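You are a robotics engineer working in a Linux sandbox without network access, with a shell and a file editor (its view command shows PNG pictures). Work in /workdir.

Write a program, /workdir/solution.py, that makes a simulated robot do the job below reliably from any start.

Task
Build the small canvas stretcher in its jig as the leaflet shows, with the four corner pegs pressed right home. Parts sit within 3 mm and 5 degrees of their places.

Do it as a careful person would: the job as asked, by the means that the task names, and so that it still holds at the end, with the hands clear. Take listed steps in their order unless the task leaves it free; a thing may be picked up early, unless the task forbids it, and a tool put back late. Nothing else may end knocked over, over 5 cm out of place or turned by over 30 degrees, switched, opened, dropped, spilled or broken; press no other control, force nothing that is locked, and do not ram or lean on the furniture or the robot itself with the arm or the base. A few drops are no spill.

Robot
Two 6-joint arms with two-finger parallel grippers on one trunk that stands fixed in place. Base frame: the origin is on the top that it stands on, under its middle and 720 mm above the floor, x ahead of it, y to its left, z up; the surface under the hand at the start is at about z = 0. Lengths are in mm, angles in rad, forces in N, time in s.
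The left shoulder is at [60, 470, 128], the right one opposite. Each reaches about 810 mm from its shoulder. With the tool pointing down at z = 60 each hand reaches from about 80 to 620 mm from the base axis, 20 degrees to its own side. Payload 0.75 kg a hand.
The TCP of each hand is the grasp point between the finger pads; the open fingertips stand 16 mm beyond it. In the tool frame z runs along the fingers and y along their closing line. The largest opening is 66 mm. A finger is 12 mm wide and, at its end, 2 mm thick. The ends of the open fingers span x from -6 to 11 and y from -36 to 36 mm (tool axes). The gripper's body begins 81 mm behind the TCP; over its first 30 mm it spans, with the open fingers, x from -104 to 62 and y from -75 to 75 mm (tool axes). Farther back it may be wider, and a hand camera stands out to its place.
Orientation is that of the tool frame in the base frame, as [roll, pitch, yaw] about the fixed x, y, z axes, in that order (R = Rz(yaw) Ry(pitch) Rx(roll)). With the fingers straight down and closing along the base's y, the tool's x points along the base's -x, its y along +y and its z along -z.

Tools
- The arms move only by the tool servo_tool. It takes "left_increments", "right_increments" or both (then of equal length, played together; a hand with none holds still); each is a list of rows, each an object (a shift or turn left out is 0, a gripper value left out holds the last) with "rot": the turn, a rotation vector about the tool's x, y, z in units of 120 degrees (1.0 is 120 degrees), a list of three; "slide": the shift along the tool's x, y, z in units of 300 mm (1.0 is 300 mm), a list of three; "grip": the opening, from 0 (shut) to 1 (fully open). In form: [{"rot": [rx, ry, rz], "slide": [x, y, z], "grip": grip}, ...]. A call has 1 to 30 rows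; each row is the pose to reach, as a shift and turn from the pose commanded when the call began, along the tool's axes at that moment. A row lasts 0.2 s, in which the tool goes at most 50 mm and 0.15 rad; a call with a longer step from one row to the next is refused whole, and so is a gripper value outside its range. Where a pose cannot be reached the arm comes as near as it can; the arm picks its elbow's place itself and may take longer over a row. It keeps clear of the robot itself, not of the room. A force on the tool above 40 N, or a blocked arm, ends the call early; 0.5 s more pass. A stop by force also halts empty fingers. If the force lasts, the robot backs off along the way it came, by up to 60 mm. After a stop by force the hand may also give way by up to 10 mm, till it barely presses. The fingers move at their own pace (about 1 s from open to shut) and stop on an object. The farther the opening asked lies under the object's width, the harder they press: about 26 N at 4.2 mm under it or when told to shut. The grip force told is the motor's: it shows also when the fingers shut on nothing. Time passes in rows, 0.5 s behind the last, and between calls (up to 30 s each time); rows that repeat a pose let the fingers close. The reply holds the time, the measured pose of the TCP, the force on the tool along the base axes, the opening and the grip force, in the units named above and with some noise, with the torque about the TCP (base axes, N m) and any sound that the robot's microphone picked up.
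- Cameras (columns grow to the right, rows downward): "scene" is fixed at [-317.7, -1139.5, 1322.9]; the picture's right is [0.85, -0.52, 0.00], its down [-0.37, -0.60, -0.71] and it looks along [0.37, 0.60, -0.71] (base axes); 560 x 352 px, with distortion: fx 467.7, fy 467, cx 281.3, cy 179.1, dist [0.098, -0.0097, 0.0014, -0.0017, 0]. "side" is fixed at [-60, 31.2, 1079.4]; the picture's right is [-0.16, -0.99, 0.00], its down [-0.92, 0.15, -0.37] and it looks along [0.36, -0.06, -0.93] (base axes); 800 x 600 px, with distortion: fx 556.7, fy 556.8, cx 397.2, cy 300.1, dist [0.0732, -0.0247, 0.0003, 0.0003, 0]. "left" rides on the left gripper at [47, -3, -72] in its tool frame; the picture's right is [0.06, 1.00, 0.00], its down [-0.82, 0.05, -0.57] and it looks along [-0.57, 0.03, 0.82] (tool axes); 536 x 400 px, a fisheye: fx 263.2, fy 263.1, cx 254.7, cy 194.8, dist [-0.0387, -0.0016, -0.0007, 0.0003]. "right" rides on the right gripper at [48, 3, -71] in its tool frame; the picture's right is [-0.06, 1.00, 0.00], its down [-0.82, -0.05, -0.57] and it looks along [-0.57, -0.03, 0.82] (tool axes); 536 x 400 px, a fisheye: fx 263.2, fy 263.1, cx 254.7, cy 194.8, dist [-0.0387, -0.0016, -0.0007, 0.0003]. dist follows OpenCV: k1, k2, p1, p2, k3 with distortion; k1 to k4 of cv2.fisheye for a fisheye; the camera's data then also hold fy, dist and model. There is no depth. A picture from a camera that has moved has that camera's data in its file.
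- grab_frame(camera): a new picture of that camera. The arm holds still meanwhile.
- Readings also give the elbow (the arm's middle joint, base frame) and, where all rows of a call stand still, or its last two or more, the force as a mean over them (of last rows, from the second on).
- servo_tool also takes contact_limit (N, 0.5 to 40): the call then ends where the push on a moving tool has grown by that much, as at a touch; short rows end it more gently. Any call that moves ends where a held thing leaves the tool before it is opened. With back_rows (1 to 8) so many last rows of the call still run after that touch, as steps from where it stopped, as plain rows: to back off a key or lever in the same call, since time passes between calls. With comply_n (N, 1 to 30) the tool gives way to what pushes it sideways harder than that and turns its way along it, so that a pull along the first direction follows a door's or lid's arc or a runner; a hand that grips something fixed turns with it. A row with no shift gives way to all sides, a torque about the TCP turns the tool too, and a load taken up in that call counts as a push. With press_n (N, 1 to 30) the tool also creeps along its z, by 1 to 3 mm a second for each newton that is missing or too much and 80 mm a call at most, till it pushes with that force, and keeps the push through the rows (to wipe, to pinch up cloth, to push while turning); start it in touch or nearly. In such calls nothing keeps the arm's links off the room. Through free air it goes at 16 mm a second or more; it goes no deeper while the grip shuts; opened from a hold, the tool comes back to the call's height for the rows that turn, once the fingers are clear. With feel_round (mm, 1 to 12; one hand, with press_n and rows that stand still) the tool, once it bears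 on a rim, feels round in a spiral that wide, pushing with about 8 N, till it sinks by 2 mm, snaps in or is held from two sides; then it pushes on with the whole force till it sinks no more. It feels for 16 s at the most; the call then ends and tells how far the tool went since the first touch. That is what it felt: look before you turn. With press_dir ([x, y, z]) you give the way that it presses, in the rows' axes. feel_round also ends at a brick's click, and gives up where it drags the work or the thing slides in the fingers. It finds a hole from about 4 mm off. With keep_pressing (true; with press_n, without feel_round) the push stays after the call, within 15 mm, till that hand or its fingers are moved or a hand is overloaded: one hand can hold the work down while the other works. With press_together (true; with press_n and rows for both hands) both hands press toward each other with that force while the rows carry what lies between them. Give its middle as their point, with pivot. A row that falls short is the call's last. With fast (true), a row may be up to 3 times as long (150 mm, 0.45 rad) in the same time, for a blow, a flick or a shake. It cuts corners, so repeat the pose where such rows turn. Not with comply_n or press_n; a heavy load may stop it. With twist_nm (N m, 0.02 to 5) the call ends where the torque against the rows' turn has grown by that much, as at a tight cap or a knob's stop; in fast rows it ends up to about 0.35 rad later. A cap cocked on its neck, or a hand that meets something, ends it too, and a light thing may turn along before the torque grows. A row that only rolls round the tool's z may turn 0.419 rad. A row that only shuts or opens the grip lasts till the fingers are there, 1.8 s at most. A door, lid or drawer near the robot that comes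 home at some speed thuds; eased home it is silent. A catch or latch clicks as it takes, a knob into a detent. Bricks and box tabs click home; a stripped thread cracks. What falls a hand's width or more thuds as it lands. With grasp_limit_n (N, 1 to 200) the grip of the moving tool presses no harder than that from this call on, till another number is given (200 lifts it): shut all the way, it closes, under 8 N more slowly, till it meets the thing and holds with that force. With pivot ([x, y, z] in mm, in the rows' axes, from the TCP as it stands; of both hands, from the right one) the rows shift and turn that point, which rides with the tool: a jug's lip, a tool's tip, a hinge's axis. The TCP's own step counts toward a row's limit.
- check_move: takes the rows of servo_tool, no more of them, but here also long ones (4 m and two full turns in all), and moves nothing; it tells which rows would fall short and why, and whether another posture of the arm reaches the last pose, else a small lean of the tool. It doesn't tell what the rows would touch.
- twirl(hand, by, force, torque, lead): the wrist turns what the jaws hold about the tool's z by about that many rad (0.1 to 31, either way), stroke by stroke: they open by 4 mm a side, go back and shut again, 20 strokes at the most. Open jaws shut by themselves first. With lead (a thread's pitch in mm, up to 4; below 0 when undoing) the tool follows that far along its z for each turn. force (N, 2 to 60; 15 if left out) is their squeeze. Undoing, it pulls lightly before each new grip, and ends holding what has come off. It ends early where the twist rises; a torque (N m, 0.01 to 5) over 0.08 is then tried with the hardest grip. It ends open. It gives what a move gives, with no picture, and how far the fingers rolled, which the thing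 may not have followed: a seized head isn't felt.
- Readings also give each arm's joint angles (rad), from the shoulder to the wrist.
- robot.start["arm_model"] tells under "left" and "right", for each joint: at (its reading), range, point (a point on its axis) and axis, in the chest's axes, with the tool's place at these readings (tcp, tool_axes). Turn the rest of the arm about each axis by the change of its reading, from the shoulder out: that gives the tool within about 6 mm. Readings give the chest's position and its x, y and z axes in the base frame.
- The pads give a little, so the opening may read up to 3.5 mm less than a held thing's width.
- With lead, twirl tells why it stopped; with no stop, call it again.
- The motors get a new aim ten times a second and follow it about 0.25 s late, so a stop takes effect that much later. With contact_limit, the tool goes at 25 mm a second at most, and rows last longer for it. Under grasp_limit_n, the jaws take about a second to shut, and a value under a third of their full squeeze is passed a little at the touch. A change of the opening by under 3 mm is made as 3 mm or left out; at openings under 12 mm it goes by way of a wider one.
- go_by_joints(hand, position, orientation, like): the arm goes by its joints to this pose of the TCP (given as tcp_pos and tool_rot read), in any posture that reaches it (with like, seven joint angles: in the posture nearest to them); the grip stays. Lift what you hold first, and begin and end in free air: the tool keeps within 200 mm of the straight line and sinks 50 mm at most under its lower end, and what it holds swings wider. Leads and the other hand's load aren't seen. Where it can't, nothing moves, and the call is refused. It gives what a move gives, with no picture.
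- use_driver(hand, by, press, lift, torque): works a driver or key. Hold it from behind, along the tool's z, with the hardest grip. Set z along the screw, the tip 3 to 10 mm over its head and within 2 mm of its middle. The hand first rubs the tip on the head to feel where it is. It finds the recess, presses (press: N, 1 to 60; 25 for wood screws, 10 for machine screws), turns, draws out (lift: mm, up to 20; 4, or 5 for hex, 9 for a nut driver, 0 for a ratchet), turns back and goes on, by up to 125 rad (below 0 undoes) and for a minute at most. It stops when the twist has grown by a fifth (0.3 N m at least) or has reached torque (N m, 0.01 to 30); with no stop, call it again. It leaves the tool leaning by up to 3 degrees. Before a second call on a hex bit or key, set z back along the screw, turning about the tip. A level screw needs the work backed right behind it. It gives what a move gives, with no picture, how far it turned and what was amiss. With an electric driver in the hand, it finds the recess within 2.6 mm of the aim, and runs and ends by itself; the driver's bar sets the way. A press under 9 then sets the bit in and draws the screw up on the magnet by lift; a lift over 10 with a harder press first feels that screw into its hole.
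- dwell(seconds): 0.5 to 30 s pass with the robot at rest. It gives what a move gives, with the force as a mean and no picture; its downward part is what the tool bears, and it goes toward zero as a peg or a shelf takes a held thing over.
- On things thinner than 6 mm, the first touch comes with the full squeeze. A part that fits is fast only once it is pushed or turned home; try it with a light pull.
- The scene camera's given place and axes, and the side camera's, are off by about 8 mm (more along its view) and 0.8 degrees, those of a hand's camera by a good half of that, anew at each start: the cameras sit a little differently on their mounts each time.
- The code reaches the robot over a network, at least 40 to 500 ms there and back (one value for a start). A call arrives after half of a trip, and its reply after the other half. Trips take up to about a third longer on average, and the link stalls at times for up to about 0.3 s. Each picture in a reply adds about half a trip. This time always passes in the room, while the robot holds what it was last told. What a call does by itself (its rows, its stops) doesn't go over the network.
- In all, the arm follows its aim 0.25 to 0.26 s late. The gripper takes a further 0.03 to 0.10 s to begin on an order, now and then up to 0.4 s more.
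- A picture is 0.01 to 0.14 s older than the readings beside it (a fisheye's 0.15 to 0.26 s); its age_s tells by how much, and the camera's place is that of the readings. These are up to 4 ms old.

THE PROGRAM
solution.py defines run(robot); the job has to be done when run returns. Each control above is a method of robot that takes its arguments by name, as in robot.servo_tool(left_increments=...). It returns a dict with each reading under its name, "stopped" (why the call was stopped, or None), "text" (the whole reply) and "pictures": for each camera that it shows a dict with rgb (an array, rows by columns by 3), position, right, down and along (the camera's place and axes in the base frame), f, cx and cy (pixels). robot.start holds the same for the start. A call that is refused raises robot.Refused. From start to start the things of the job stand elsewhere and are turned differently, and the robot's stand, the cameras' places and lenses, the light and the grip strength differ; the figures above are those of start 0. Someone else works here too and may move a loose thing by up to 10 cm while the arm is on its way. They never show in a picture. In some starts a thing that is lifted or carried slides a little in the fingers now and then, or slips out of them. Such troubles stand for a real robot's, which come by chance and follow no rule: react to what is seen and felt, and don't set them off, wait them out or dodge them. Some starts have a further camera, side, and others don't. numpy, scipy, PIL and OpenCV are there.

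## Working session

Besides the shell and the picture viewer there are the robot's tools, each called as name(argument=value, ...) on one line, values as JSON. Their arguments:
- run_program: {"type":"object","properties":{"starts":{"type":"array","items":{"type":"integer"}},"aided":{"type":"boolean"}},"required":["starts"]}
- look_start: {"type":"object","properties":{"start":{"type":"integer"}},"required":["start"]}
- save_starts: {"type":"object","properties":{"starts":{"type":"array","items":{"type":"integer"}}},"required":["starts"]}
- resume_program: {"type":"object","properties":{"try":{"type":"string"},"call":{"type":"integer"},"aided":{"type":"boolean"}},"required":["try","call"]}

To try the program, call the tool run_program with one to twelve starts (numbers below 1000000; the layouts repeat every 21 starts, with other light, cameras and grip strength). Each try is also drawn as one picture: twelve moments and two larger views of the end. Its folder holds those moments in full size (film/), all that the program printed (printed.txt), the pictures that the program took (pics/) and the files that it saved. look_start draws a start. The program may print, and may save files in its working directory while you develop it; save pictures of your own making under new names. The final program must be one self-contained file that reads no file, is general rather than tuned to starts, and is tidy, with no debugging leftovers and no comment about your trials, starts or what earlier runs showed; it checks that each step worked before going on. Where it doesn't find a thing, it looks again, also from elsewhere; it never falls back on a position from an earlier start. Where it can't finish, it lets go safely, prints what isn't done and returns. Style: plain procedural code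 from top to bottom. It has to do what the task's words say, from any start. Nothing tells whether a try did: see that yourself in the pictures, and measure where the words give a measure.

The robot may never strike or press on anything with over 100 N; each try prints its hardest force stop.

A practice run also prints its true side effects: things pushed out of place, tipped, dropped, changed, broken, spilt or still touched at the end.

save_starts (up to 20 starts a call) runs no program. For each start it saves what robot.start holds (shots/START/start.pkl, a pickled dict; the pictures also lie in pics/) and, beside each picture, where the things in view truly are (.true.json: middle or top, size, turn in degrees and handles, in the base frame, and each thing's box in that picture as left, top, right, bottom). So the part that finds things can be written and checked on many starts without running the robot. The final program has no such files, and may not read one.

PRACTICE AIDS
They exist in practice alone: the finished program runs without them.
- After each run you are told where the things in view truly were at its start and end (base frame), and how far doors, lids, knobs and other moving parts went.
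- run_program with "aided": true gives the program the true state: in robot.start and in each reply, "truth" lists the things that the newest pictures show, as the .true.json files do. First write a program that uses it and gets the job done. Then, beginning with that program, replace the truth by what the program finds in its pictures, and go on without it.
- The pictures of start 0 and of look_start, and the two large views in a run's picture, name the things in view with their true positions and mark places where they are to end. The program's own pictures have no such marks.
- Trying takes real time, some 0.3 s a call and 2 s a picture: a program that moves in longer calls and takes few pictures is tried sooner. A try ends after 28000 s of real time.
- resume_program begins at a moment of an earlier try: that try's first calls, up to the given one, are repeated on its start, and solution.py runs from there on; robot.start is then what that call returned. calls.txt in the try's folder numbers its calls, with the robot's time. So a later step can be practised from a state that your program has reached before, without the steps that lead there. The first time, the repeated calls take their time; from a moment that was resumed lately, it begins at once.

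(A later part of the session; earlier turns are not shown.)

```bash
cd /workdir; cat src/d_arm.py src/e_fit.py
```

```text
# ---------------------------------------------------------------- arms

SHOULDER = {"left": np.array([60.0, 470, 128]), "right": np.array([60.0, -470, 128])}
UPPER_ARM, FOREARM, HAND = np.array([59.55, 0, 300]), 300.0, 199.8
JOINT_RANGE = np.array([(-2.2, -1.6, 0.45, -2.6, 0.2, -2.95), (2.2, 1.13, 2.95, 2.6, 2.05, 2.95)])
# How far a joint's aim must lead before it moves, and while it moves.
DEAD_BAND = np.array([6.5, 16, 12, 4, 5, 8]) / 1000
DRAG = 0.72 * DEAD_BAND
STIFFNESS = 2e5  # of a joint, N mm a radian
DITHER = [(1.3 - 0.08 * k) * (-1) ** (k // 2) for k in range(10)] + [0, 0]
FULL_OPENING = 66.0
# Standard deviations of a joint reading's steady error, and of its play from picture to picture.
JOINT_ERROR = np.array([2, 2, 2, 4, 2.5, 2.5]) * DEG
JOINT_PLAY = np.array([3, 3, 3, 5, 4, 10]) / 1000


class Setback(Exception):
    """A step did not work out; the job takes stock and tries again."""


def about_y(angle):
    c, s = np.cos(angle), np.sin(angle)
    return np.array([[c, 0, s], [0, 1, 0], [-s, 0, c]])


def about_z(angle):
    c, s = np.cos(angle), np.sin(angle)
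    return np.array([[c, -s, 0], [s, c, 0], [0, 0, 1]])


def downward(heading, lean=0.0):
    """Tool axes with the camera facing along heading and the fingers leaning that way."""
    return about_z(heading) @ about_y(np.pi - lean)


def tool_pose(hand, q):
    upper = about_z(q[0]) @ about_y(q[1])
    fore = upper @ about_y(q[2])
    axes = fore @ about_z(q[3]) @ about_y(q[4]) @ about_z(q[5])
    return pose(SHOULDER[hand] + upper @ UPPER_ARM + fore[:, 2] * FOREARM + axes[:, 2] * HAND, axes)


def joints_for(hand, T):
    """The joints for a tool pose (or many), elbow up; a straight elbow where it is out of reach."""
    x, y, z = np.moveaxis(T[..., :3, 3] - T[..., :3, 2] * HAND - SHOULDER[hand], -1, 0)
    upper, crank = np.linalg.norm(UPPER_ARM), np.arctan2(UPPER_ARM[0], UPPER_ARM[2])
    bend = np.arccos(np.clip((x * x + y * y + z * z - upper ** 2 - FOREARM ** 2) / (2 * upper * FOREARM), -1, 1))
    swing = np.arctan2(y, x)
    lean = np.arctan2(np.hypot(x, y), z) - crank - np.arctan2(FOREARM * np.sin(bend), upper + FOREARM * np.cos(bend))
    cs, ss, cp, sp = np.cos(swing), np.sin(swing), np.cos(lean + bend + crank), np.sin(lean + bend + crank)
    rest = np.stack([cs * cp, ss * cp, -sp, -ss, cs, 0 * cs, cs * sp, ss * sp, cp], -1).reshape(*cs.shape, 3, 3) @ T[..., :3, :3]
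    return np.stack([swing, lean, bend + crank, np.arctan2(rest[..., 1, 2], rest[..., 0, 2]),
                     np.arccos(np.clip(rest[..., 2, 2], -1, 1)), np.arctan2(rest[..., 2, 1], -rest[..., 2, 0])], -1)


def joint_slopes(hand, q, rider):
    """The step of something that rides on the tool, in its own axes, for each radian of each joint."""
    back = inverse(tool_pose(hand, q) @ rider)
    return np.array([step_of(back @ tool_pose(hand, q + 1e-5 * axis) @ rider) for axis in np.eye(6)]).T / 1e-5


def make_arm(robot, hand):
    arm = dict(hand=hand, offset=np.zeros(6), local=np.zeros(6), sag=np.zeros(6), sights=[],
               doubt=np.diag(JOINT_ERROR ** 2), parked=False, load=None, failed=[], snapped=False)
    take_readings(arm, robot.start)
    picture = robot.grab_frame(camera=hand)["pictures"][hand]
    camera = pose(picture["position"], np.array([picture["right"], picture["down"], picture["along"]]).T)
    arm["mount"] = arm["drawn_mount"] = nudge(step_of(inverse(tool_pose(hand, arm["read"])) @ camera))
    arm["aim"] = resting_aim(arm)
    return arm


def take_readings(arm, reply):
    hand = arm["hand"]
    axes = Rotation.from_euler("xyz", reply[hand + "_tool_rot"]).as_matrix()
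    arm.update(read=joints_for(hand, pose(reply[hand + "_tcp_pos"], axes)), opening=reply[hand + "_opening"],
               force=np.array(reply[hand + "_ft_force"]), snapped=arm["snapped"] or "snap" in reply.get("text", ""))


def joints_now(arm):
    """The true joints: the readings with what the pictures have shown of their errors."""
    return arm["read"] + arm["offset"] + arm["local"]


def tool_now(arm):
    return tool_pose(arm["hand"], joints_now(arm))


def aim_for(arm, q):
    """The aims that bring the joints to these true angles, against the readings' errors and the arm's weight."""
    reach = np.sin(q[..., 1]) * UPPER_ARM[2] + np.cos(q[..., 1]) * UPPER_ARM[0] + np.sin(q[..., 1] + q[..., 2]) * FOREARM
    sag = np.multiply.outer(reach, (0, 4.2e-5, 0.8e-5, 0, 0, 0)) + (0, 0, 0.007, 0, 0, 0) + arm["sag"]
    return q - arm["offset"] - arm["local"] - sag


def resting_aim(arm):
    return aim_for(arm, joints_now(arm))


def rows_for(arm, aims):
    back = inverse(tool_pose(arm["hand"], arm["aim"]))
    steps = [step_of(back @ tool_pose(arm["hand"], aim)) for aim in aims]
    for before, step in zip(steps, steps[1:]):
        step[3:] = min(step[3:], step[3:] - 2 * np.pi * unit(step[3:]), key=lambda spin: np.linalg.norm(spin - before[3:]))
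    return [{"slide": (step[:3] / 300).tolist(), "rot": (step[3:] / (120 * DEG)).tolist()} for step in steps]


def stride(hand, a, b):
    """The step between two sets of joints, as a share of what one row may do."""
    step = step_of(inverse(tool_pose(hand, a)) @ tool_pose(hand, b))
    return max(np.linalg.norm(step[:3]) / 48, np.linalg.norm(step[3:]) / 0.143)


def play(robot, arm, aims, opening=None):
    """Give the joints these aims, one a row."""
    aims = np.concatenate([np.linspace(a, b, int(stride(arm["hand"], a, b)) + 2)[1:]
                           for a, b in zip([arm["aim"], *aims], aims)])
    for first in range(0, len(aims), 30):
        rows = rows_for(arm, aims[first:first + 30])
        if opening is not None:
            rows[0]["grip"] = min(1.0, float(opening) / FULL_OPENING)
        reply = robot.servo_tool(**{arm["hand"] + "_increments": rows})
        take_readings(arm, reply)
        arm["aim"] = aims[first:first + 30][-1]
        if reply["stopped"] or "out of reach" in reply["text"]:
            arm["aim"] = resting_aim(arm)
            raise Setback(reply["stopped"] or f"the {arm['hand']} arm fell short of its aim")


def renew_aim(robot, arm):
    """Tell the arm, in free air, to be where it is, so that its aim is known again."""
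    arm["sag"] = np.zeros(6)
    arm["aim"] = resting_aim(arm)
    T = tool_pose(arm["hand"], arm["aim"])
    angles = Rotation.from_matrix(T[:3, :3]).as_euler("xyz")
    take_readings(arm, robot.go_by_joints(hand=arm["hand"], position=T[:3, 3].tolist(), orientation=angles.tolist()))


def follow(robot, arm, path, pace=0.85, opening=None):
    """Go along a path of true joints, easing in and out, with each aim leading by its dead band."""
    path = np.array([joints_now(arm), *path])
    length = np.cumsum([0] + [stride(arm["hand"], a, b) + 1e-6 for a, b in zip(path, path[1:])])
    count = int(length[-1] / pace) + 3
    speed = np.minimum(np.minimum(np.arange(count) + 1, count - np.arange(count)), 3)
    marks = np.r_[0, np.cumsum(speed)] / speed.sum() * length[-1]
    way = np.array([np.interp(marks, length, joint) for joint in path.T]).T
    lead = np.clip(np.diff(way, axis=0) * count / 0.004, -1, 1) * DRAG
    aims = aim_for(arm, way[1:]) + lead
    first, last = aim_for(arm, way[0]) + 0.8 * lead[0], aim_for(arm, way[-1])
    play(robot, arm, [first, *aims, aims[-1], last], opening)


def go_straight(robot, arm, T, pace=0.4, opening=None):
    start = tool_now(arm)
    shift, spin = T[:3, 3] - start[:3, 3], turn_of(T[:3, :3] @ start[:3, :3].T)
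    shares = np.linspace(0, 1, int(np.linalg.norm(shift) / 15 + np.linalg.norm(spin) / 0.1) + 2)[1:]
    poses = np.array([pose(start[:3, 3] + share * shift, turn(share * spin) @ start[:3, :3]) for share in shares])
    follow(robot, arm, joints_for(arm["hand"], poses), pace, opening)


def shake(robot, arm, aim, band):
    """Swing the aim to and fro, less and less, so that friction leaves the joints in the middle of their dead bands."""
    play(robot, arm, [aim + share * band for share in DITHER])


def settle(robot, arm, T, within=np.inf):
    """Bring the tool, in free air, to rest at this pose, and learn how far the joints sag there."""
    q = joints_for(arm["hand"], T)
    for _ in range(2):
        shake(robot, arm, aim_for(arm, q), DEAD_BAND)
        miss = np.linalg.norm(tool_now(arm)[:3, 3] - T[:3, 3])
        LOG("SAG", arm["hand"], q, (arm["read"] - arm["aim"]) * 1000, miss)
        if miss > 18:
            raise Setback(f"the {arm['hand']} arm is held up")
        arm["sag"] = np.clip(0.8 * arm["sag"] + 0.5 * (joints_now(arm) - q), -DEAD_BAND, DEAD_BAND)
        if miss < within:
            break


def lead_for(arm, q, force):
    """How far each joint's aim must lead, at these joints, for the fingertips to push straight down with this force."""
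    levers = (tool_pose(arm["hand"], q)[:3, :3] @ joint_slopes(arm["hand"], q, pose((2.5, 0, 16)))[:3])[2]
    return -levers * force / STIFFNESS


def set_fingers(robot, arm, opening):
    play(robot, arm, [arm["aim"]] * 2, opening)


# ---------------------------------------------------------------- fitting shapes to a picture

# Standard deviations of what the joints leave unexplained in a camera's pose.
CAMERA_PLAY = np.array([0.4, 0.4, 0.4, 0.002, 0.002, 0.002])


def finger_edges(lens, mount, opening):
    """Points on both fingers' outlines, their pixels, and the way out of the fingers there."""
    points, tangents = [], []
    for side in (-1, 1):
        line = finger_outline(opening, side)
        for first, count in ((0, 14), (2, 6), (3, 10), (4, 10)):
            along = line[first + 1] - line[first]
            points.append(line[first] + np.outer(np.linspace(0.15, 0.85, count), along))
            tangents.append(np.tile(unit(along) * side, (count, 1)))
    points, tangents = np.concatenate(points), np.concatenate(tangents)
    pixels = to_pixels(lens, carry(inverse(mount), points))
    return points, pixels, unit(to_pixels(lens, carry(inverse(mount), points + tangents)) - pixels) @ [[0, 1], [-1, 0]]


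def fit_mount(mount, views):
    """Where the camera sits on its hand, from the outline of the fingers in these views."""
    shifts = np.stack(np.meshgrid(np.arange(-15, 16), np.arange(-12, 13), np.arange(-24, 25, 2)), -1).reshape(-1, 3)
    score = 0
    for view in views:
        points, _, across = finger_edges(view["lens"], mount, view["opening"])
        pixels = to_pixels(view["lens"], carry(inverse(mount), points[::3] - shifts[:, None]))
        rise = sample(view["shade"], pixels + 2.5 * across[::3]) - sample(view["shade"], pixels - 2.5 * across[::3])
        score = score + np.clip(rise, -0.3, 0.8).mean(1)

    def moved(step):
        return pose(step[:3]) @ mount @ pose(axes=turn(step[3:]))

    def misses(step):
        gaps = [((to_pixels(lens, carry(inverse(moved(step)), points)) - pixels) * across).sum(1) / 0.3
                for lens, points, pixels, across in marks]
        return np.concatenate(gaps + [step / (5, 5, 8, 0.006, 0.006, 0.006)])

    step = np.r_[shifts[score.argmax()], 0.0, 0, 0]
    for reach in (4.0, 2.0):
        marks = []
        for view in views:
            points, pixels, across = finger_edges(view["lens"], moved(step), view["opening"])
            where, strength = edge_peaks(view, pixels, across, np.tile((1.0, 0), (len(points), 1)), reach)
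            good = strength[:, 0] > 0.25
            marks.append((view["lens"], points[good], (pixels + across * where[:, :1])[good], across[good]))
        step = least_squares(misses, step, loss="soft_l1", x_scale="jac").x
    return moved(step)


def camera_spread(arm, read, doubt):
    """The covariance of the camera's pose, in its own axes, for joints with this doubt."""
    slopes = joint_slopes(arm["hand"], read + arm["offset"], arm["mount"])
    return slopes @ (doubt + np.diag(JOINT_PLAY ** 2)) @ slopes.T + np.diag(CAMERA_PLAY ** 2)


def fit_view(view, camera, spread, things, spreads, reaches, held=None):
    """Bring the camera and some of the things onto the picture's edges.

    spreads maps a thing's number to the covariance of its pose, or to None for a landmark; other things only hide
    what is behind them. Thing number held rides with the camera. Gives the camera, the things' poses, for each thing
    its count of edge points, the share of them that fit and that share among its crosswise edges, and last the
    weight of the landmarks on the camera's pose.
    """
    free = [number for number, own in spreads.items() if own is not None]
    priors = [camera] + [inverse(camera) @ things[n]["pose"] if n == held else things[n]["pose"] for n in free]
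    stiffness = block_diag(*[np.linalg.inv(own) for own in [spread] + [spreads[n] for n in free]])
    state = list(priors)

    def in_camera(number):
        T = state[1 + free.index(number)] if number in free else things[number]["pose"]
        return T if number == held else inverse(state[0]) @ T

    for reach in reaches:
        edges = clear_edges(view, [(KIT[thing["kind"]], in_camera(n)) for n, thing in enumerate(things)], spreads)
        edges = {key: values[~edges["crease"] | (reach <= 4)] for key, values in edges.items()}
        body, across = edges["body"], edges["across"]
        if not len(body):
            return camera, [thing["pose"] for thing in things], {n: (0, 0.0, 0.0) for n in spreads}, np.zeros((6, 6))
        where, strength = edge_peaks(view, edges["pixel"], across, edges["contrast"], reach)
        sure = (strength > 0.13) * (np.minimum(strength, 0.6) / (np.minimum(strength[:, :1], 0.6) + 1e-6)) ** 1.5
        for sweep in range(5):
            slopes, shift, depth = np.zeros((len(body), len(stiffness))), np.zeros(len(body)), np.ones(len(body))
            for number in set(body):
                own, T = body == number, in_camera(number)
                seen = carry(T, edges["point"][own])
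                pixels, push = edge_slopes(view["lens"], np.eye(4), seen, across[own])
                shift[own], depth[own] = ((pixels - edges["pixel"][own]) * across[own]).sum(1), np.linalg.norm(seen, axis=1)
                if number != held:
                    slopes[own, :6] = -push
                if number in free:
                    first, push = 6 + 6 * free.index(number), push[:, :3] @ T[:3, :3]
                    slopes[own, first:first + 6] = np.c_[push, np.cross(edges["point"][own], push)]
            noise = np.hypot(0.35, 50 / depth)
            gaps = where - shift[:, None]
            trust = sure / (1 + (gaps / np.maximum(noise, reach / 2 / (1 + sweep))[:, None]) ** 2)
            best = trust.argmax(1)[:, None]
            gap = np.take_along_axis(gaps, best, 1)[:, 0]
            weight = np.take_along_axis(trust, best, 1)[:, 0] / noise ** 2 / 6
            drift = np.concatenate([step_of(inverse(prior) @ T) for prior, T in zip(priors, state)])
            steps = np.linalg.solve(slopes.T @ (slopes * weight[:, None]) + stiffness,
                                    slopes.T @ (weight * gap) - stiffness @ drift)
            state = [T @ nudge(step) for T, step in zip(state, steps.reshape(-1, 6))]
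    fitting = ((np.abs(gaps) < 2.2 * noise[:, None]) & (sure > 0.3)).any(1)
    marks = ~np.isin(body, free)
    view["fit"] = dict(edges, fitting=fitting, pixel=edges["pixel"] + across * shift[:, None])
    shares = {n: ((body == n).sum(), fitting[body == n].sum() / max(1, (body == n).sum()),
                  np.r_[fitting[(body == n) & edges["crosswise"]], 1, 1].mean()) for n in spreads}
    return (state[0], [state[0] @ in_camera(n) for n in range(len(things))], shares,
            slopes[marks, :6].T @ (slopes[marks, :6] * weight[marks, None]))


def note_sight(arm, view, camera, jig, weight):
    """Keep what a picture of the jig says about the arm's joints."""
    spread = np.linalg.inv(weight + np.diag([1e-3] * 3 + [10] * 3)) + camera_spread(arm, view["read"], np.zeros((6, 6)))
    arm["sights"].append((view["read"], inverse(jig) @ camera, np.linalg.cholesky(np.linalg.inv(spread)).T))


def calibrate(arms, jig):
    """The joints' errors and the jig's pose that best explain all sights of it."""
    def misses(x):
        found = [x[3:] / np.tile(JOINT_ERROR, len(arms))]
        for arm, offset in zip(arms, x[3:].reshape(-1, 6)):
            found += [scale @ step_of(inverse(flat(x[0], x[1], 0, x[2]) @ camera)
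                                      @ tool_pose(arm["hand"], read + offset) @ arm["mount"])
                      for read, camera, scale in arm["sights"]]
        return np.concatenate(found)

    start = np.concatenate([[jig[0, 3], jig[1, 3], yaw_of(jig)]] + [arm["offset"] for arm in arms])
    fit = least_squares(misses, start, loss="soft_l1", f_scale=2, x_scale=np.r_[1, 1, np.full(len(start) - 2, 0.003)], ftol=1e-4)
    slopes = fit.jac[:, 3:]
    doubt = np.linalg.inv(slopes.T @ slopes)
    for number, arm in enumerate(arms):
        own = slice(6 * number, 6 * number + 6)
        arm.update(offset=fit.x[3:][own], doubt=doubt[own, own], local=np.zeros(6))
    return flat(fit.x[0], fit.x[1], 0, fit.x[2])


def seen_from_above(view, camera, channel, grid):
    """A channel of the picture at a grid of places, and where these are in plain sight."""
    pixels = to_pixels(view["lens"], carry(inverse(camera), grid))
    return sample(view[channel], pixels), sample(view["room"], pixels) > 2


def place_grid(middle, half, cell, z):
    steps = np.arange(-half, half + cell / 2, cell)
    x, y = np.meshgrid(middle[0] + steps, middle[1] + steps, indexing="ij")
    return np.stack([x, y, np.full(x.shape, float(z))], -1)


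def search_jig(view, camera):
    """The jig's pose and the camera's, from the cold plate and its warm blocks; the camera may be off by degrees."""
    spots, patterns = place_grid((0, 0), 216, 4, 0), []
    for yaw in np.arange(-15, 16, 3) * DEG:
        x, y = np.abs(spots @ about_z(yaw))[..., :2].transpose(2, 0, 1)
        blocks = ((x > 86) & (y > 116) & ((x > 120) | (y > 150))) | ((x > 77) & (x < 90) & (y > 85) & (y < 112))
        plate, near = (x < 137.5) & (y < 167.5), (x < 160) & (y < 190)
        pattern = np.where(plate, np.where(blocks & (x < 134) & (y < 164), 3, -0.3 - 0.7 * ((x > 115) | (y > 145))), near)
        patterns.append((yaw, np.float32(pattern - pattern[near].mean() * near)))
    grid, guesses = place_grid((320, 0), 420, 4, 14), []
    for tilt in [(a * DEG, b * DEG, 0) for a in range(-9, 10, 3) for b in range(-9, 10, 3) if a * a + b * b < 100]:
        tilted = pose(camera[:3, 3], turn(tilt) @ camera[:3, :3])
        hue, clear = seen_from_above(view, tilted, "hue", grid)
        hue = np.float32(np.clip(hue - np.percentile(hue[clear], 8) - 0.3, -0.2, 0.2) * clear)
        for yaw, pattern in patterns:
            score = cv2.matchTemplate(hue, pattern, cv2.TM_CCORR)
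            i, j = np.unravel_index(score.argmax(), score.shape)
            guesses.append((score[i, j], flat(*grid[i + 54, j + 54, :2], 0, yaw), tilted))
    spread = np.diag([15, 15, 15, 0.05, 0.05, 0.05]) ** 2
    for _, jig, tilted in sorted(guesses, key=lambda guess: -guess[0])[:6]:
        fitted, _, shares, weight = fit_view(view, tilted, spread, [dict(kind="jig", pose=jig)], {0: None}, (12, 12, 8, 5, 3, 2))
        if shares[0][0] > 150 and shares[0][1] > 0.72:
            return jig, fitted, weight
    return None
```

```bash
cd /workdir; cat src/f_find.py
```

```text
# ---------------------------------------------------------------- finding the parts

COUNT = dict(long=2, short=2, cross=1, brace=4, block=1, peg=4)
HALF = dict(jig=(137.5, 167.5), long=(150, 15), short=(120, 15), cross=(120, 15), brace=(75.6, 12), block=(75, 18))
WALL, LEAFLET_GAP, LEAFLET_SLOPE = 370.0, 161.0, 0.725  # the wall and the leaflet's foot are this far behind the jig's middle
PEG_RUDDY = 0.22  # a peg is at least this much ruddier than what it lies on
MAP_CORNER, MAP_SIZE, MAP_CELL = np.array([-100.0, -720.0]), (420, 680), 2.0


def is_lying(thing):
    return thing["kind"] == "peg" and abs(thing["pose"][2, 2]) < 0.7


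def lying_peg(x, y, heading, floor=0.0):
    return pose((x, y, floor + 5), about_z(heading) @ about_y(np.pi / 2))


def resting_spread(thing, shift, spin):
    """The covariance of a resting thing's pose: it may be shifted and turned, and tilted if it is perched on others."""
    axes = block_diag(thing["pose"][:3, :3], thing["pose"][:3, :3])
    upright = (2, 0.04, 0.04) if thing.get("perched") else (0.2, 0.002, 0.002)
    return axes.T @ np.diag([shift, shift, *upright, spin]) ** 2 @ axes


def on_table(jig, points):
    """Whether places lie on the open table: short of its edges, the wall and the leaflet."""
    x, y, _ = np.moveaxis(carry(inverse(jig), points), -1, 0)
    return (x > -400) & (x < WALL + 12) & (y > -535) & (y < 560) & ((x < 195) | (np.abs(y) > 180))


def height_map(things, without=()):
    """The height of these things' tops over the map, but for those of some paints."""
    heights = np.full(MAP_SIZE, -1, np.float32)
    tops = [carry(thing["pose"], np.c_[corners, np.full(len(corners), z1)]) for thing in things if not is_lying(thing)
            for corners, _, z1, paint in KIT[thing["kind"]]["prisms"] if paint not in without]
    for top in sorted(tops, key=lambda top: top[0, 2]):
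        cv2.fillPoly(heights, [np.int32(np.round((top[:, :2] - MAP_CORNER) / MAP_CELL)[:, ::-1])], top[:, 2].mean())
    return heights


def height_at(heights, points):
    cells = np.clip(np.int32(np.round((points[..., :2] - MAP_CORNER) / MAP_CELL)), 0, np.subtract(MAP_SIZE, 1))
    return heights[cells[..., 0], cells[..., 1]]


def table_map(views, jig, z, known, see_through=(PLATE,)):
    """Shade, hue and ruddiness from above at height z, over those of the bare table; not a number where unseen or hidden."""
    grid = np.stack(np.meshgrid(*[np.arange(n) * MAP_CELL for n in MAP_SIZE], [z], indexing="ij"), -1)[:, :, 0]
    grid[..., :2] += MAP_CORNER
    table = on_table(jig, grid)
    bare = table & (np.abs(carry(inverse(jig), grid)[..., :2]) > HALF["jig"]).any(2)
    total, weights = np.zeros((*MAP_SIZE, 3)), np.zeros(MAP_SIZE)
    heights = cv2.dilate(height_map(known, see_through), np.ones((3, 3)))
    for view in views:
        tint, clear = seen_from_above(view, view["camera"], "colour", grid)
        away = grid - view["camera"][:3, 3]
        steep = -away[..., 2] / np.linalg.norm(away, axis=2)
        clear &= table & (steep > 0.45)
        for level in range(0, 48, 6):
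            passing = grid[..., :2] + away[..., :2] * ((level - z) / away[..., 2:])
            clear &= height_at(heights, passing) < level - 0.5
        if (clear & bare).sum() < 500:
            continue
        plain = np.float32(clear & bare)
        level = np.percentile(tint[plain > 0], 35, axis=0)
        for allowed in ((1.5, 0.2, 0.2), (0.45, 0.2, 0.2)):
            chosen = np.float32(plain * (np.abs(tint - level) < allowed).all(2))
            sums = np.dstack([tint * chosen[..., None], chosen])
            sums = cv2.resize(cv2.GaussianBlur(cv2.resize(sums, None, fx=0.25, fy=0.25, interpolation=cv2.INTER_AREA), (0, 0), 5), MAP_SIZE[::-1])
            level = (sums[..., :3] + 1e-3 * level) / (sums[..., 3:] + 1e-3)
        headroom = np.clip(-level[..., :1], 0.2, 1)
        weight = clear * steep ** 8 * (300 / np.linalg.norm(away, axis=2) * headroom[..., 0]) ** 2
        total, weights = total + (tint - level) / headroom ** (1, 1, 0) * weight[..., None], weights + weight
    return total / np.where(weights > 0, weights, np.nan)[..., None]


def pattern_for(kind):
    """Groups of places on a part that must look like it, and groups round it and in its holes that must not."""
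    def line(a, b, count):
        return np.linspace(a, b, count)

    if kind == "peg":
        return ([line((a * 2, b * 2), (a * 13, b * 2), 3) for a in (-1, 1) for b in (-1, 1)],
                [line((-12, b * 10), (12, b * 10), 4) for b in (-1, 1)] + [line((a * 24, -2), (a * 24, 2), 2) for a in (-1, 1)])
    (length, width), mitre = HALF[kind], kind == "brace"
    inside = [line((a * 8, b * (width - 5)), (a * (length - 5 - mitre * (15 + 7 * b)), b * (width - 5)), 6)
              for a in (-1, 1) for b in (-1, 1)]
    outside = [line((-0.6 * length, b * (width + 5)), (0.6 * length, b * (width + 5)), 8) for b in (-1, 1)]
    outside += [line((a * (length + 7 - 3 * mitre), -7), (a * (length + 7 - 17 * mitre), 7), 3) for a in (-1, 1)]
    if kind == "cross":
        return inside + [np.array([(-105.0, 0), (105, 0)])], outside
    return inside, outside + [np.array([bore[:2] for bore in KIT[kind]["bores"]], float)]


def match_pattern(looks, kind, count):
    """The best places (score, x, y, yaw) for a kind of part in a map of how much each cell looks like it."""
    inside, outside = pattern_for(kind)
    padded = np.nan_to_num(np.pad(looks.astype(np.float32), 90, constant_values=np.nan), nan=0.25 if kind == "peg" else 0.45)
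    cells = np.argwhere(padded > 0.55)
    index, values = cells @ (padded.shape[1], 1), padded.ravel()
    best, angles = np.full(len(cells), -1.0), np.zeros(len(cells))
    for yaw in np.arange(0, 360 if kind == "brace" else 180, 10 if kind == "peg" else 3) * DEG:
        alive, levels = np.arange(len(cells)), []
        for number, group in enumerate(inside + outside):
            steps = np.round(group @ about_z(yaw)[:2, :2].T / MAP_CELL).astype(int) @ (padded.shape[1], 1)
            level = values[index[alive, None] + steps].mean(1)
            keep = level > 0.4 if number < len(inside) else np.ones(len(alive), bool)
            alive, levels = alive[keep], [earlier[keep] for earlier in levels] + [level[keep]]
        high, low = np.array(levels[:len(inside)]), np.array(levels[len(inside):])
        score = (high.min(0) + high.mean(0) - low.max(0) - low.mean(0)) / 2
        better = score > best[alive]
        best[alive[better]], angles[alive[better]] = score[better], yaw
    places, found = (cells - 90) * MAP_CELL + MAP_CORNER, []
    while len(found) < count and len(best) and best.max() > 0.25:
        k = best.argmax()
        found.append((best[k], *places[k], angles[k]))
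        best[(np.abs((places - places[k]) @ about_z(angles[k])[:2, :2]) < HALF.get(kind, (22, 10))).all(1)] = -1
    return found


def hull_points(thing):
    """Points all over a thing, no more than some millimetres apart."""
    return carry(thing["pose"], KIT[thing["kind"]]["points"][::3])


def distance_to(thing, points):
    """How far points are outside a thing (a little less than that near its corners); below 0 inside it."""
    points = carry(inverse(thing["pose"]), points)
    return np.min([(points @ normals.T - offsets).max(-1) for normals, offsets, *_ in KIT[thing["kind"]]["solids"]], 0)


def best_views(thing, views):
    """The views that show enough of a thing, the best first."""
    points, ranking = hull_points(thing), []
    for number, view in enumerate(views):
        seen = carry(inverse(view["camera"]), points)
        clear = (sample(view["room"], to_pixels(view["lens"], seen)[None]) > 5).mean()
        if clear > 0.35:
            ranking.append((-clear ** 2 / np.linalg.norm(seen, axis=1).mean() ** 2, number))
    return [views[number] for _, number in sorted(ranking)]


def neighbours(things, thing):
    return [other for other in things if other is not thing and np.linalg.norm(other["pose"][:3, 3] - thing["pose"][:3, 3]) < 400]


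def peg_probes(T, eye):
    """Places just inside and just outside a peg's outline as an eye sees it: six stretches of six places each."""
    axis, ray = T[:3, 2], unit(T[:3, 3] - eye)
    across, gap = unit(np.cross(axis, ray)), np.clip(np.linalg.norm(T[:3, 3] - eye) / 100, 1.8, 3)
    along, gaps = np.cross(ray, across), np.array([-gap, gap])[:, None, None]
    flanks = [np.outer(np.linspace(2, 15, 6), a * axis) + b * across * (5 + gaps) for a in (-1, 1) for b in (-1, 1)]
    ends = [np.outer(np.linspace(-2.5, 2.5, 6), across) + a * (18 * axis + along * (3.5 * abs(axis @ ray) + 1.3 * gaps)) for a in (-1, 1)]
    return T[:3, 3] + np.stack(flanks + ends, 1)


def match_peg(view, camera, peg, others, reach):
    """Fit a resting peg to a view by its colour, within reach of its pose: (how surely, share in sight, pose)."""
    def readings(probes):
        pixels = to_pixels(view["lens"], carry(inverse(camera), probes)).reshape(-1, 72, 2)
        ruddy, room = (sample(view[channel], pixels).reshape(-1, 2, 6, 6) for channel in ("ruddy", "room"))
        return ruddy[:, 0], ruddy[:, 1], (room > 1.5).all(1)

    T, eye = peg["pose"], camera[:3, 3]
    for shift, spin in ((reach, 20 * DEG), (reach / 4, 4 * DEG)):
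        shifts = place_grid((0, 0), shift, shift / 5, 0).reshape(-1, 3)
        turned = [pose(T[:3, 3], about_z(yaw) @ T[:3, :3]) for yaw in np.linspace(-spin, spin, 9)]
        inside, outside, seen = readings(np.array([peg_probes(T, eye) for T in turned])[:, None] + shifts[:, None, None, None])
        best = (np.where(seen, inside - outside, 0.1).mean((1, 2)).reshape(9, -1) - 0.01 * np.linalg.norm(shifts, axis=1) / reach).argmax()
        T = pose(shifts[best % len(shifts)]) @ turned[best // len(shifts)]
    (inside,), (outside,), (seen,) = readings(peg_probes(T, eye))
    steps = (inside + np.maximum(inside, inside[[1, 0, 3, 2, 4, 5]])) / 2 - outside  # gloss may wash out one flank
    points = carry(inverse(camera), peg_probes(T, eye)[0]).reshape(-1, 3)
    depth, _, _, paint, _ = cast(unit(points), [(KIT[other["kind"]], inverse(camera) @ other["pose"]) for other in others])
    seen &= ((depth > np.linalg.norm(points, axis=1) - 3) & ~np.isin(paint, (WALNUT, PEG))).reshape(6, 6)
    levels = [np.clip(step[clear].mean() / PEG_RUDDY, 0, 1) for step, clear in zip(steps, seen) if clear.sum() > 2] or [0]
    return (2 * np.mean(levels) + min(levels)) / 3, seen.mean(), T


def judge(thing, things, views):
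    """Fit a supposed thing in the views that show it best; gives the share of its edges that are really there."""
    results = [(0, thing["pose"])]
    for view in best_views(thing, views)[:3]:
        if is_lying(thing):
            share, in_sight, T = match_peg(view, view["camera"], thing, neighbours(things, thing), 7)
            results.append((share * (in_sight > 0.5), T))
        else:
            _, poses, shares, _ = fit_view(view, view["camera"], view["spread"], [thing] + neighbours(things, thing),
                                           {0: resting_spread(thing, 3, 0.08)}, (8, 6, 4, 3, 2) if thing.get("perched") else (4, 3, 2))
            results.append((shares[0][1] * (shares[0][0] >= 12), poses[0]))
        if results[-1][0] > 0.8:
            break
    share, thing["pose"] = max(results, key=lambda result: result[0])
    return share


def pegs_in_block(block, views):
    """The pegs that stand in the block: each hides some of the bright wood behind its hole."""
    holes = [bore[0] for bore in KIT["block"]["bores"]]
    shafts = np.array([[(x, 0, z) for z in np.arange(23, 42, 1.5)] for x in holes])
    wood = np.array([[(x, y, 18) for x in np.arange(-70, 71, 5) for y in (-12, 12)]])
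    dark, weights = np.zeros(4), np.full(4, 1e-9)
    for view in best_views(block, views)[:3]:
        camera, poses, shares, _ = fit_view(view, view["camera"], view["spread"], [block], {0: resting_spread(block, 3, 0.03)}, (5, 3, 2))
        camera = inverse(poses[0]) @ camera
        eye = camera[:3, 3]
        behind = eye + (shafts - eye) * (eye[2] - 18) / (eye[2] - shafts[..., 2:])
        telling = ((np.abs(behind[..., :2]) < (73, 16)).all(2)
                   & (np.hypot(behind[..., :1] - holes, behind[..., 1:2]).min(2) > 8))
        shade, clear = seen_from_above(view, camera, "shade", shafts)
        bright, bright_clear = seen_from_above(view, camera, "shade", wood)
        if shares[0][1] > 0.6 and bright_clear.any():
            weight = telling * clear / (eye @ eye) ** 2
            dark += (np.clip(np.median(bright[bright_clear]) - shade, 0, 1.2) * weight).sum(1) * 1e10
            weights += weight.sum(1) * 1e10
    LOG("standing", dark / weights, weights)
    return [dict(kind="peg", pose=block["pose"] @ pose((x, 0, 24))) for x, share in zip(holes, dark / weights) if share > 0.55]


def come_to_rest(kind, x, y, yaw, heights):
    """A bar or brace as it would lie at this spot, on whatever is under it."""
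    under = np.concatenate([np.c_[np.linspace(a, b, 40) * 0.97, np.full(40, z0)] for corners, z0, _, _ in KIT[kind]["prisms"]
                            for a, b in ((corners[0], corners[1]), (corners[3], corners[2]), (corners[0], corners[2]))])
    floor = np.maximum(height_at(heights, carry(flat(x, y, 0, yaw), under)), 0) - under[:, 2]
    z, along, across = linprog((1, 0, 0), -np.c_[np.ones(len(under)), under[:, :2]], -floor,
                               bounds=[(0, None), (-0.4, 0.4), (-0.4, 0.4)]).x
    return dict(kind=kind, pose=flat(x, y, z, yaw) @ pose(axes=turn((across, -along, 0))), perched=z > 1)


def short_of(things):
    """The kinds of which the kit has more than these."""
    return [kind for kind in COUNT if sum(thing["kind"] == kind for thing in things) < COUNT[kind]]


def accept(guesses, views, known):
    """Of guesses (score, thing), the best ones whose edges are there, that overlap nothing, and that the kit has."""
    found = []
    for score, thing in sorted(guesses, key=lambda guess: -guess[0]):
        kind, middle = thing["kind"], hull_points(thing) * 0.7 + 0.3 * hull_points(thing).mean(0)
        others = [other for other in known + found if other["kind"] == kind or not (other.get("seated") and thing.get("perched"))]
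        if kind in short_of(known + found) and all(distance_to(other, middle).min() > -1 for other in others):
            share = judge(thing, known + found, views)
            LOG(kind, round(score, 2), thing["pose"][:3, 3].round(), round(share, 2))
            if share > 0.62:
                found.append(thing)
    return found


def find_timber(views, known, levels):
    """The bars, the braces and the block that these views show besides the known things, at or near these heights."""
    heights, found = height_map(known), []
    for z in levels:
        kinds = [kind for kind in short_of(known + found) if kind != "peg"]
        if kinds:
            shade, hue, _ = table_map(views, known[0]["pose"], z, known + found).transpose(2, 0, 1)
            wood = np.clip(shade + 0.5 * hue, -0.1, 1)
            spots = [(kind, *spot) for kind in kinds for spot in match_pattern(wood, kind, COUNT[kind] + 3)]
            found += accept([(score, dict(kind=kind, pose=flat(x, y, 0, yaw))) for kind, score, x, y, yaw in spots if z < 20]
                            + [(score - 0.3, come_to_rest(kind, x, y, yaw, heights)) for kind, score, x, y, yaw in spots if len(levels) > 1],
                            views, known + found)
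    return found


def pegs_at(things, spot):
    return sum(thing["kind"] == "peg" and np.linalg.norm(thing["pose"][:2, 3] - spot) < 12 for thing in things)


def standing_pegs(views, known, lost):
    """The pegs that stand in the block besides the known ones, but for those that were twice looked for in vain."""
    found = [peg for block in known if block["kind"] == "block" for peg in pegs_in_block(block, views)
             if not pegs_at(known, peg["pose"][:2, 3]) and pegs_at(lost, peg["pose"][:2, 3]) < 2]
    return found[:COUNT["peg"] - sum(thing["kind"] == "peg" for thing in known)]


def lying_pegs(views, known, floors, lost):
    """The pegs that lie at these heights besides the known ones; spots that were tried in vain come last."""
    jig, heights, guesses = known[0]["pose"], height_map(known), []
    for floor in floors if "peg" in short_of(known) else ():
        ruddy = table_map(views, jig, floor + 5, known, (PLATE, WOOD, CHERRY) if floor > 20 else (PLATE,))[..., 2]
        ruddy[cv2.dilate(np.uint8(np.abs(heights - floor) < 3), np.ones((13, 13))) == 0] = 0
        guesses += [(score - 0.15 * pegs_at(lost, (x, y)), dict(kind="peg", pose=lying_peg(x, y, yaw, floor)))
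                    for score, x, y, yaw in match_pattern(np.clip(ruddy / PEG_RUDDY, 0, 1), "peg", 10)
                    if abs(height_at(heights, np.array([x, y])) - floor) < 3 and y < jig[1, 3] + 505]  # the paint pots are beyond
    return accept(guesses, views, known)


def find_leaflet(views, jig):
    """The pose of the middle of the leaflet's foot, which leans on the wall behind the jig: where its bright strip is."""
    shade = table_map(views, jig, 14, [])[..., 0]
    row, first = np.maximum(np.int32((jig[:2, 3] + (180, -290) - MAP_CORNER) / MAP_CELL), 0)
    paper = np.nan_to_num(np.clip(shade[row:row + 6, first:first + 350] * 3 - 1, -1, 1)).mean(0)
    middle = first + np.convolve(paper, np.ones(211), "valid").argmax() + 105
    return pose((jig[0, 3] + LEAFLET_GAP, middle * MAP_CELL + MAP_CORNER[1], 0), jig[:3, :3])


def blank_leaflet(view, leaflet):
    """Count the leaflet as out of sight in a view: its drawings look like parts."""
    corners = [(20 + LEAFLET_SLOPE * z, y, z) for y, z in ((-220, 0), (220, 0), (220, 280), (-220, 280), (-220, 0))]
    fill_outline(view["room"], view["lens"], carry(inverse(view["camera"]) @ leaflet, corners))
```

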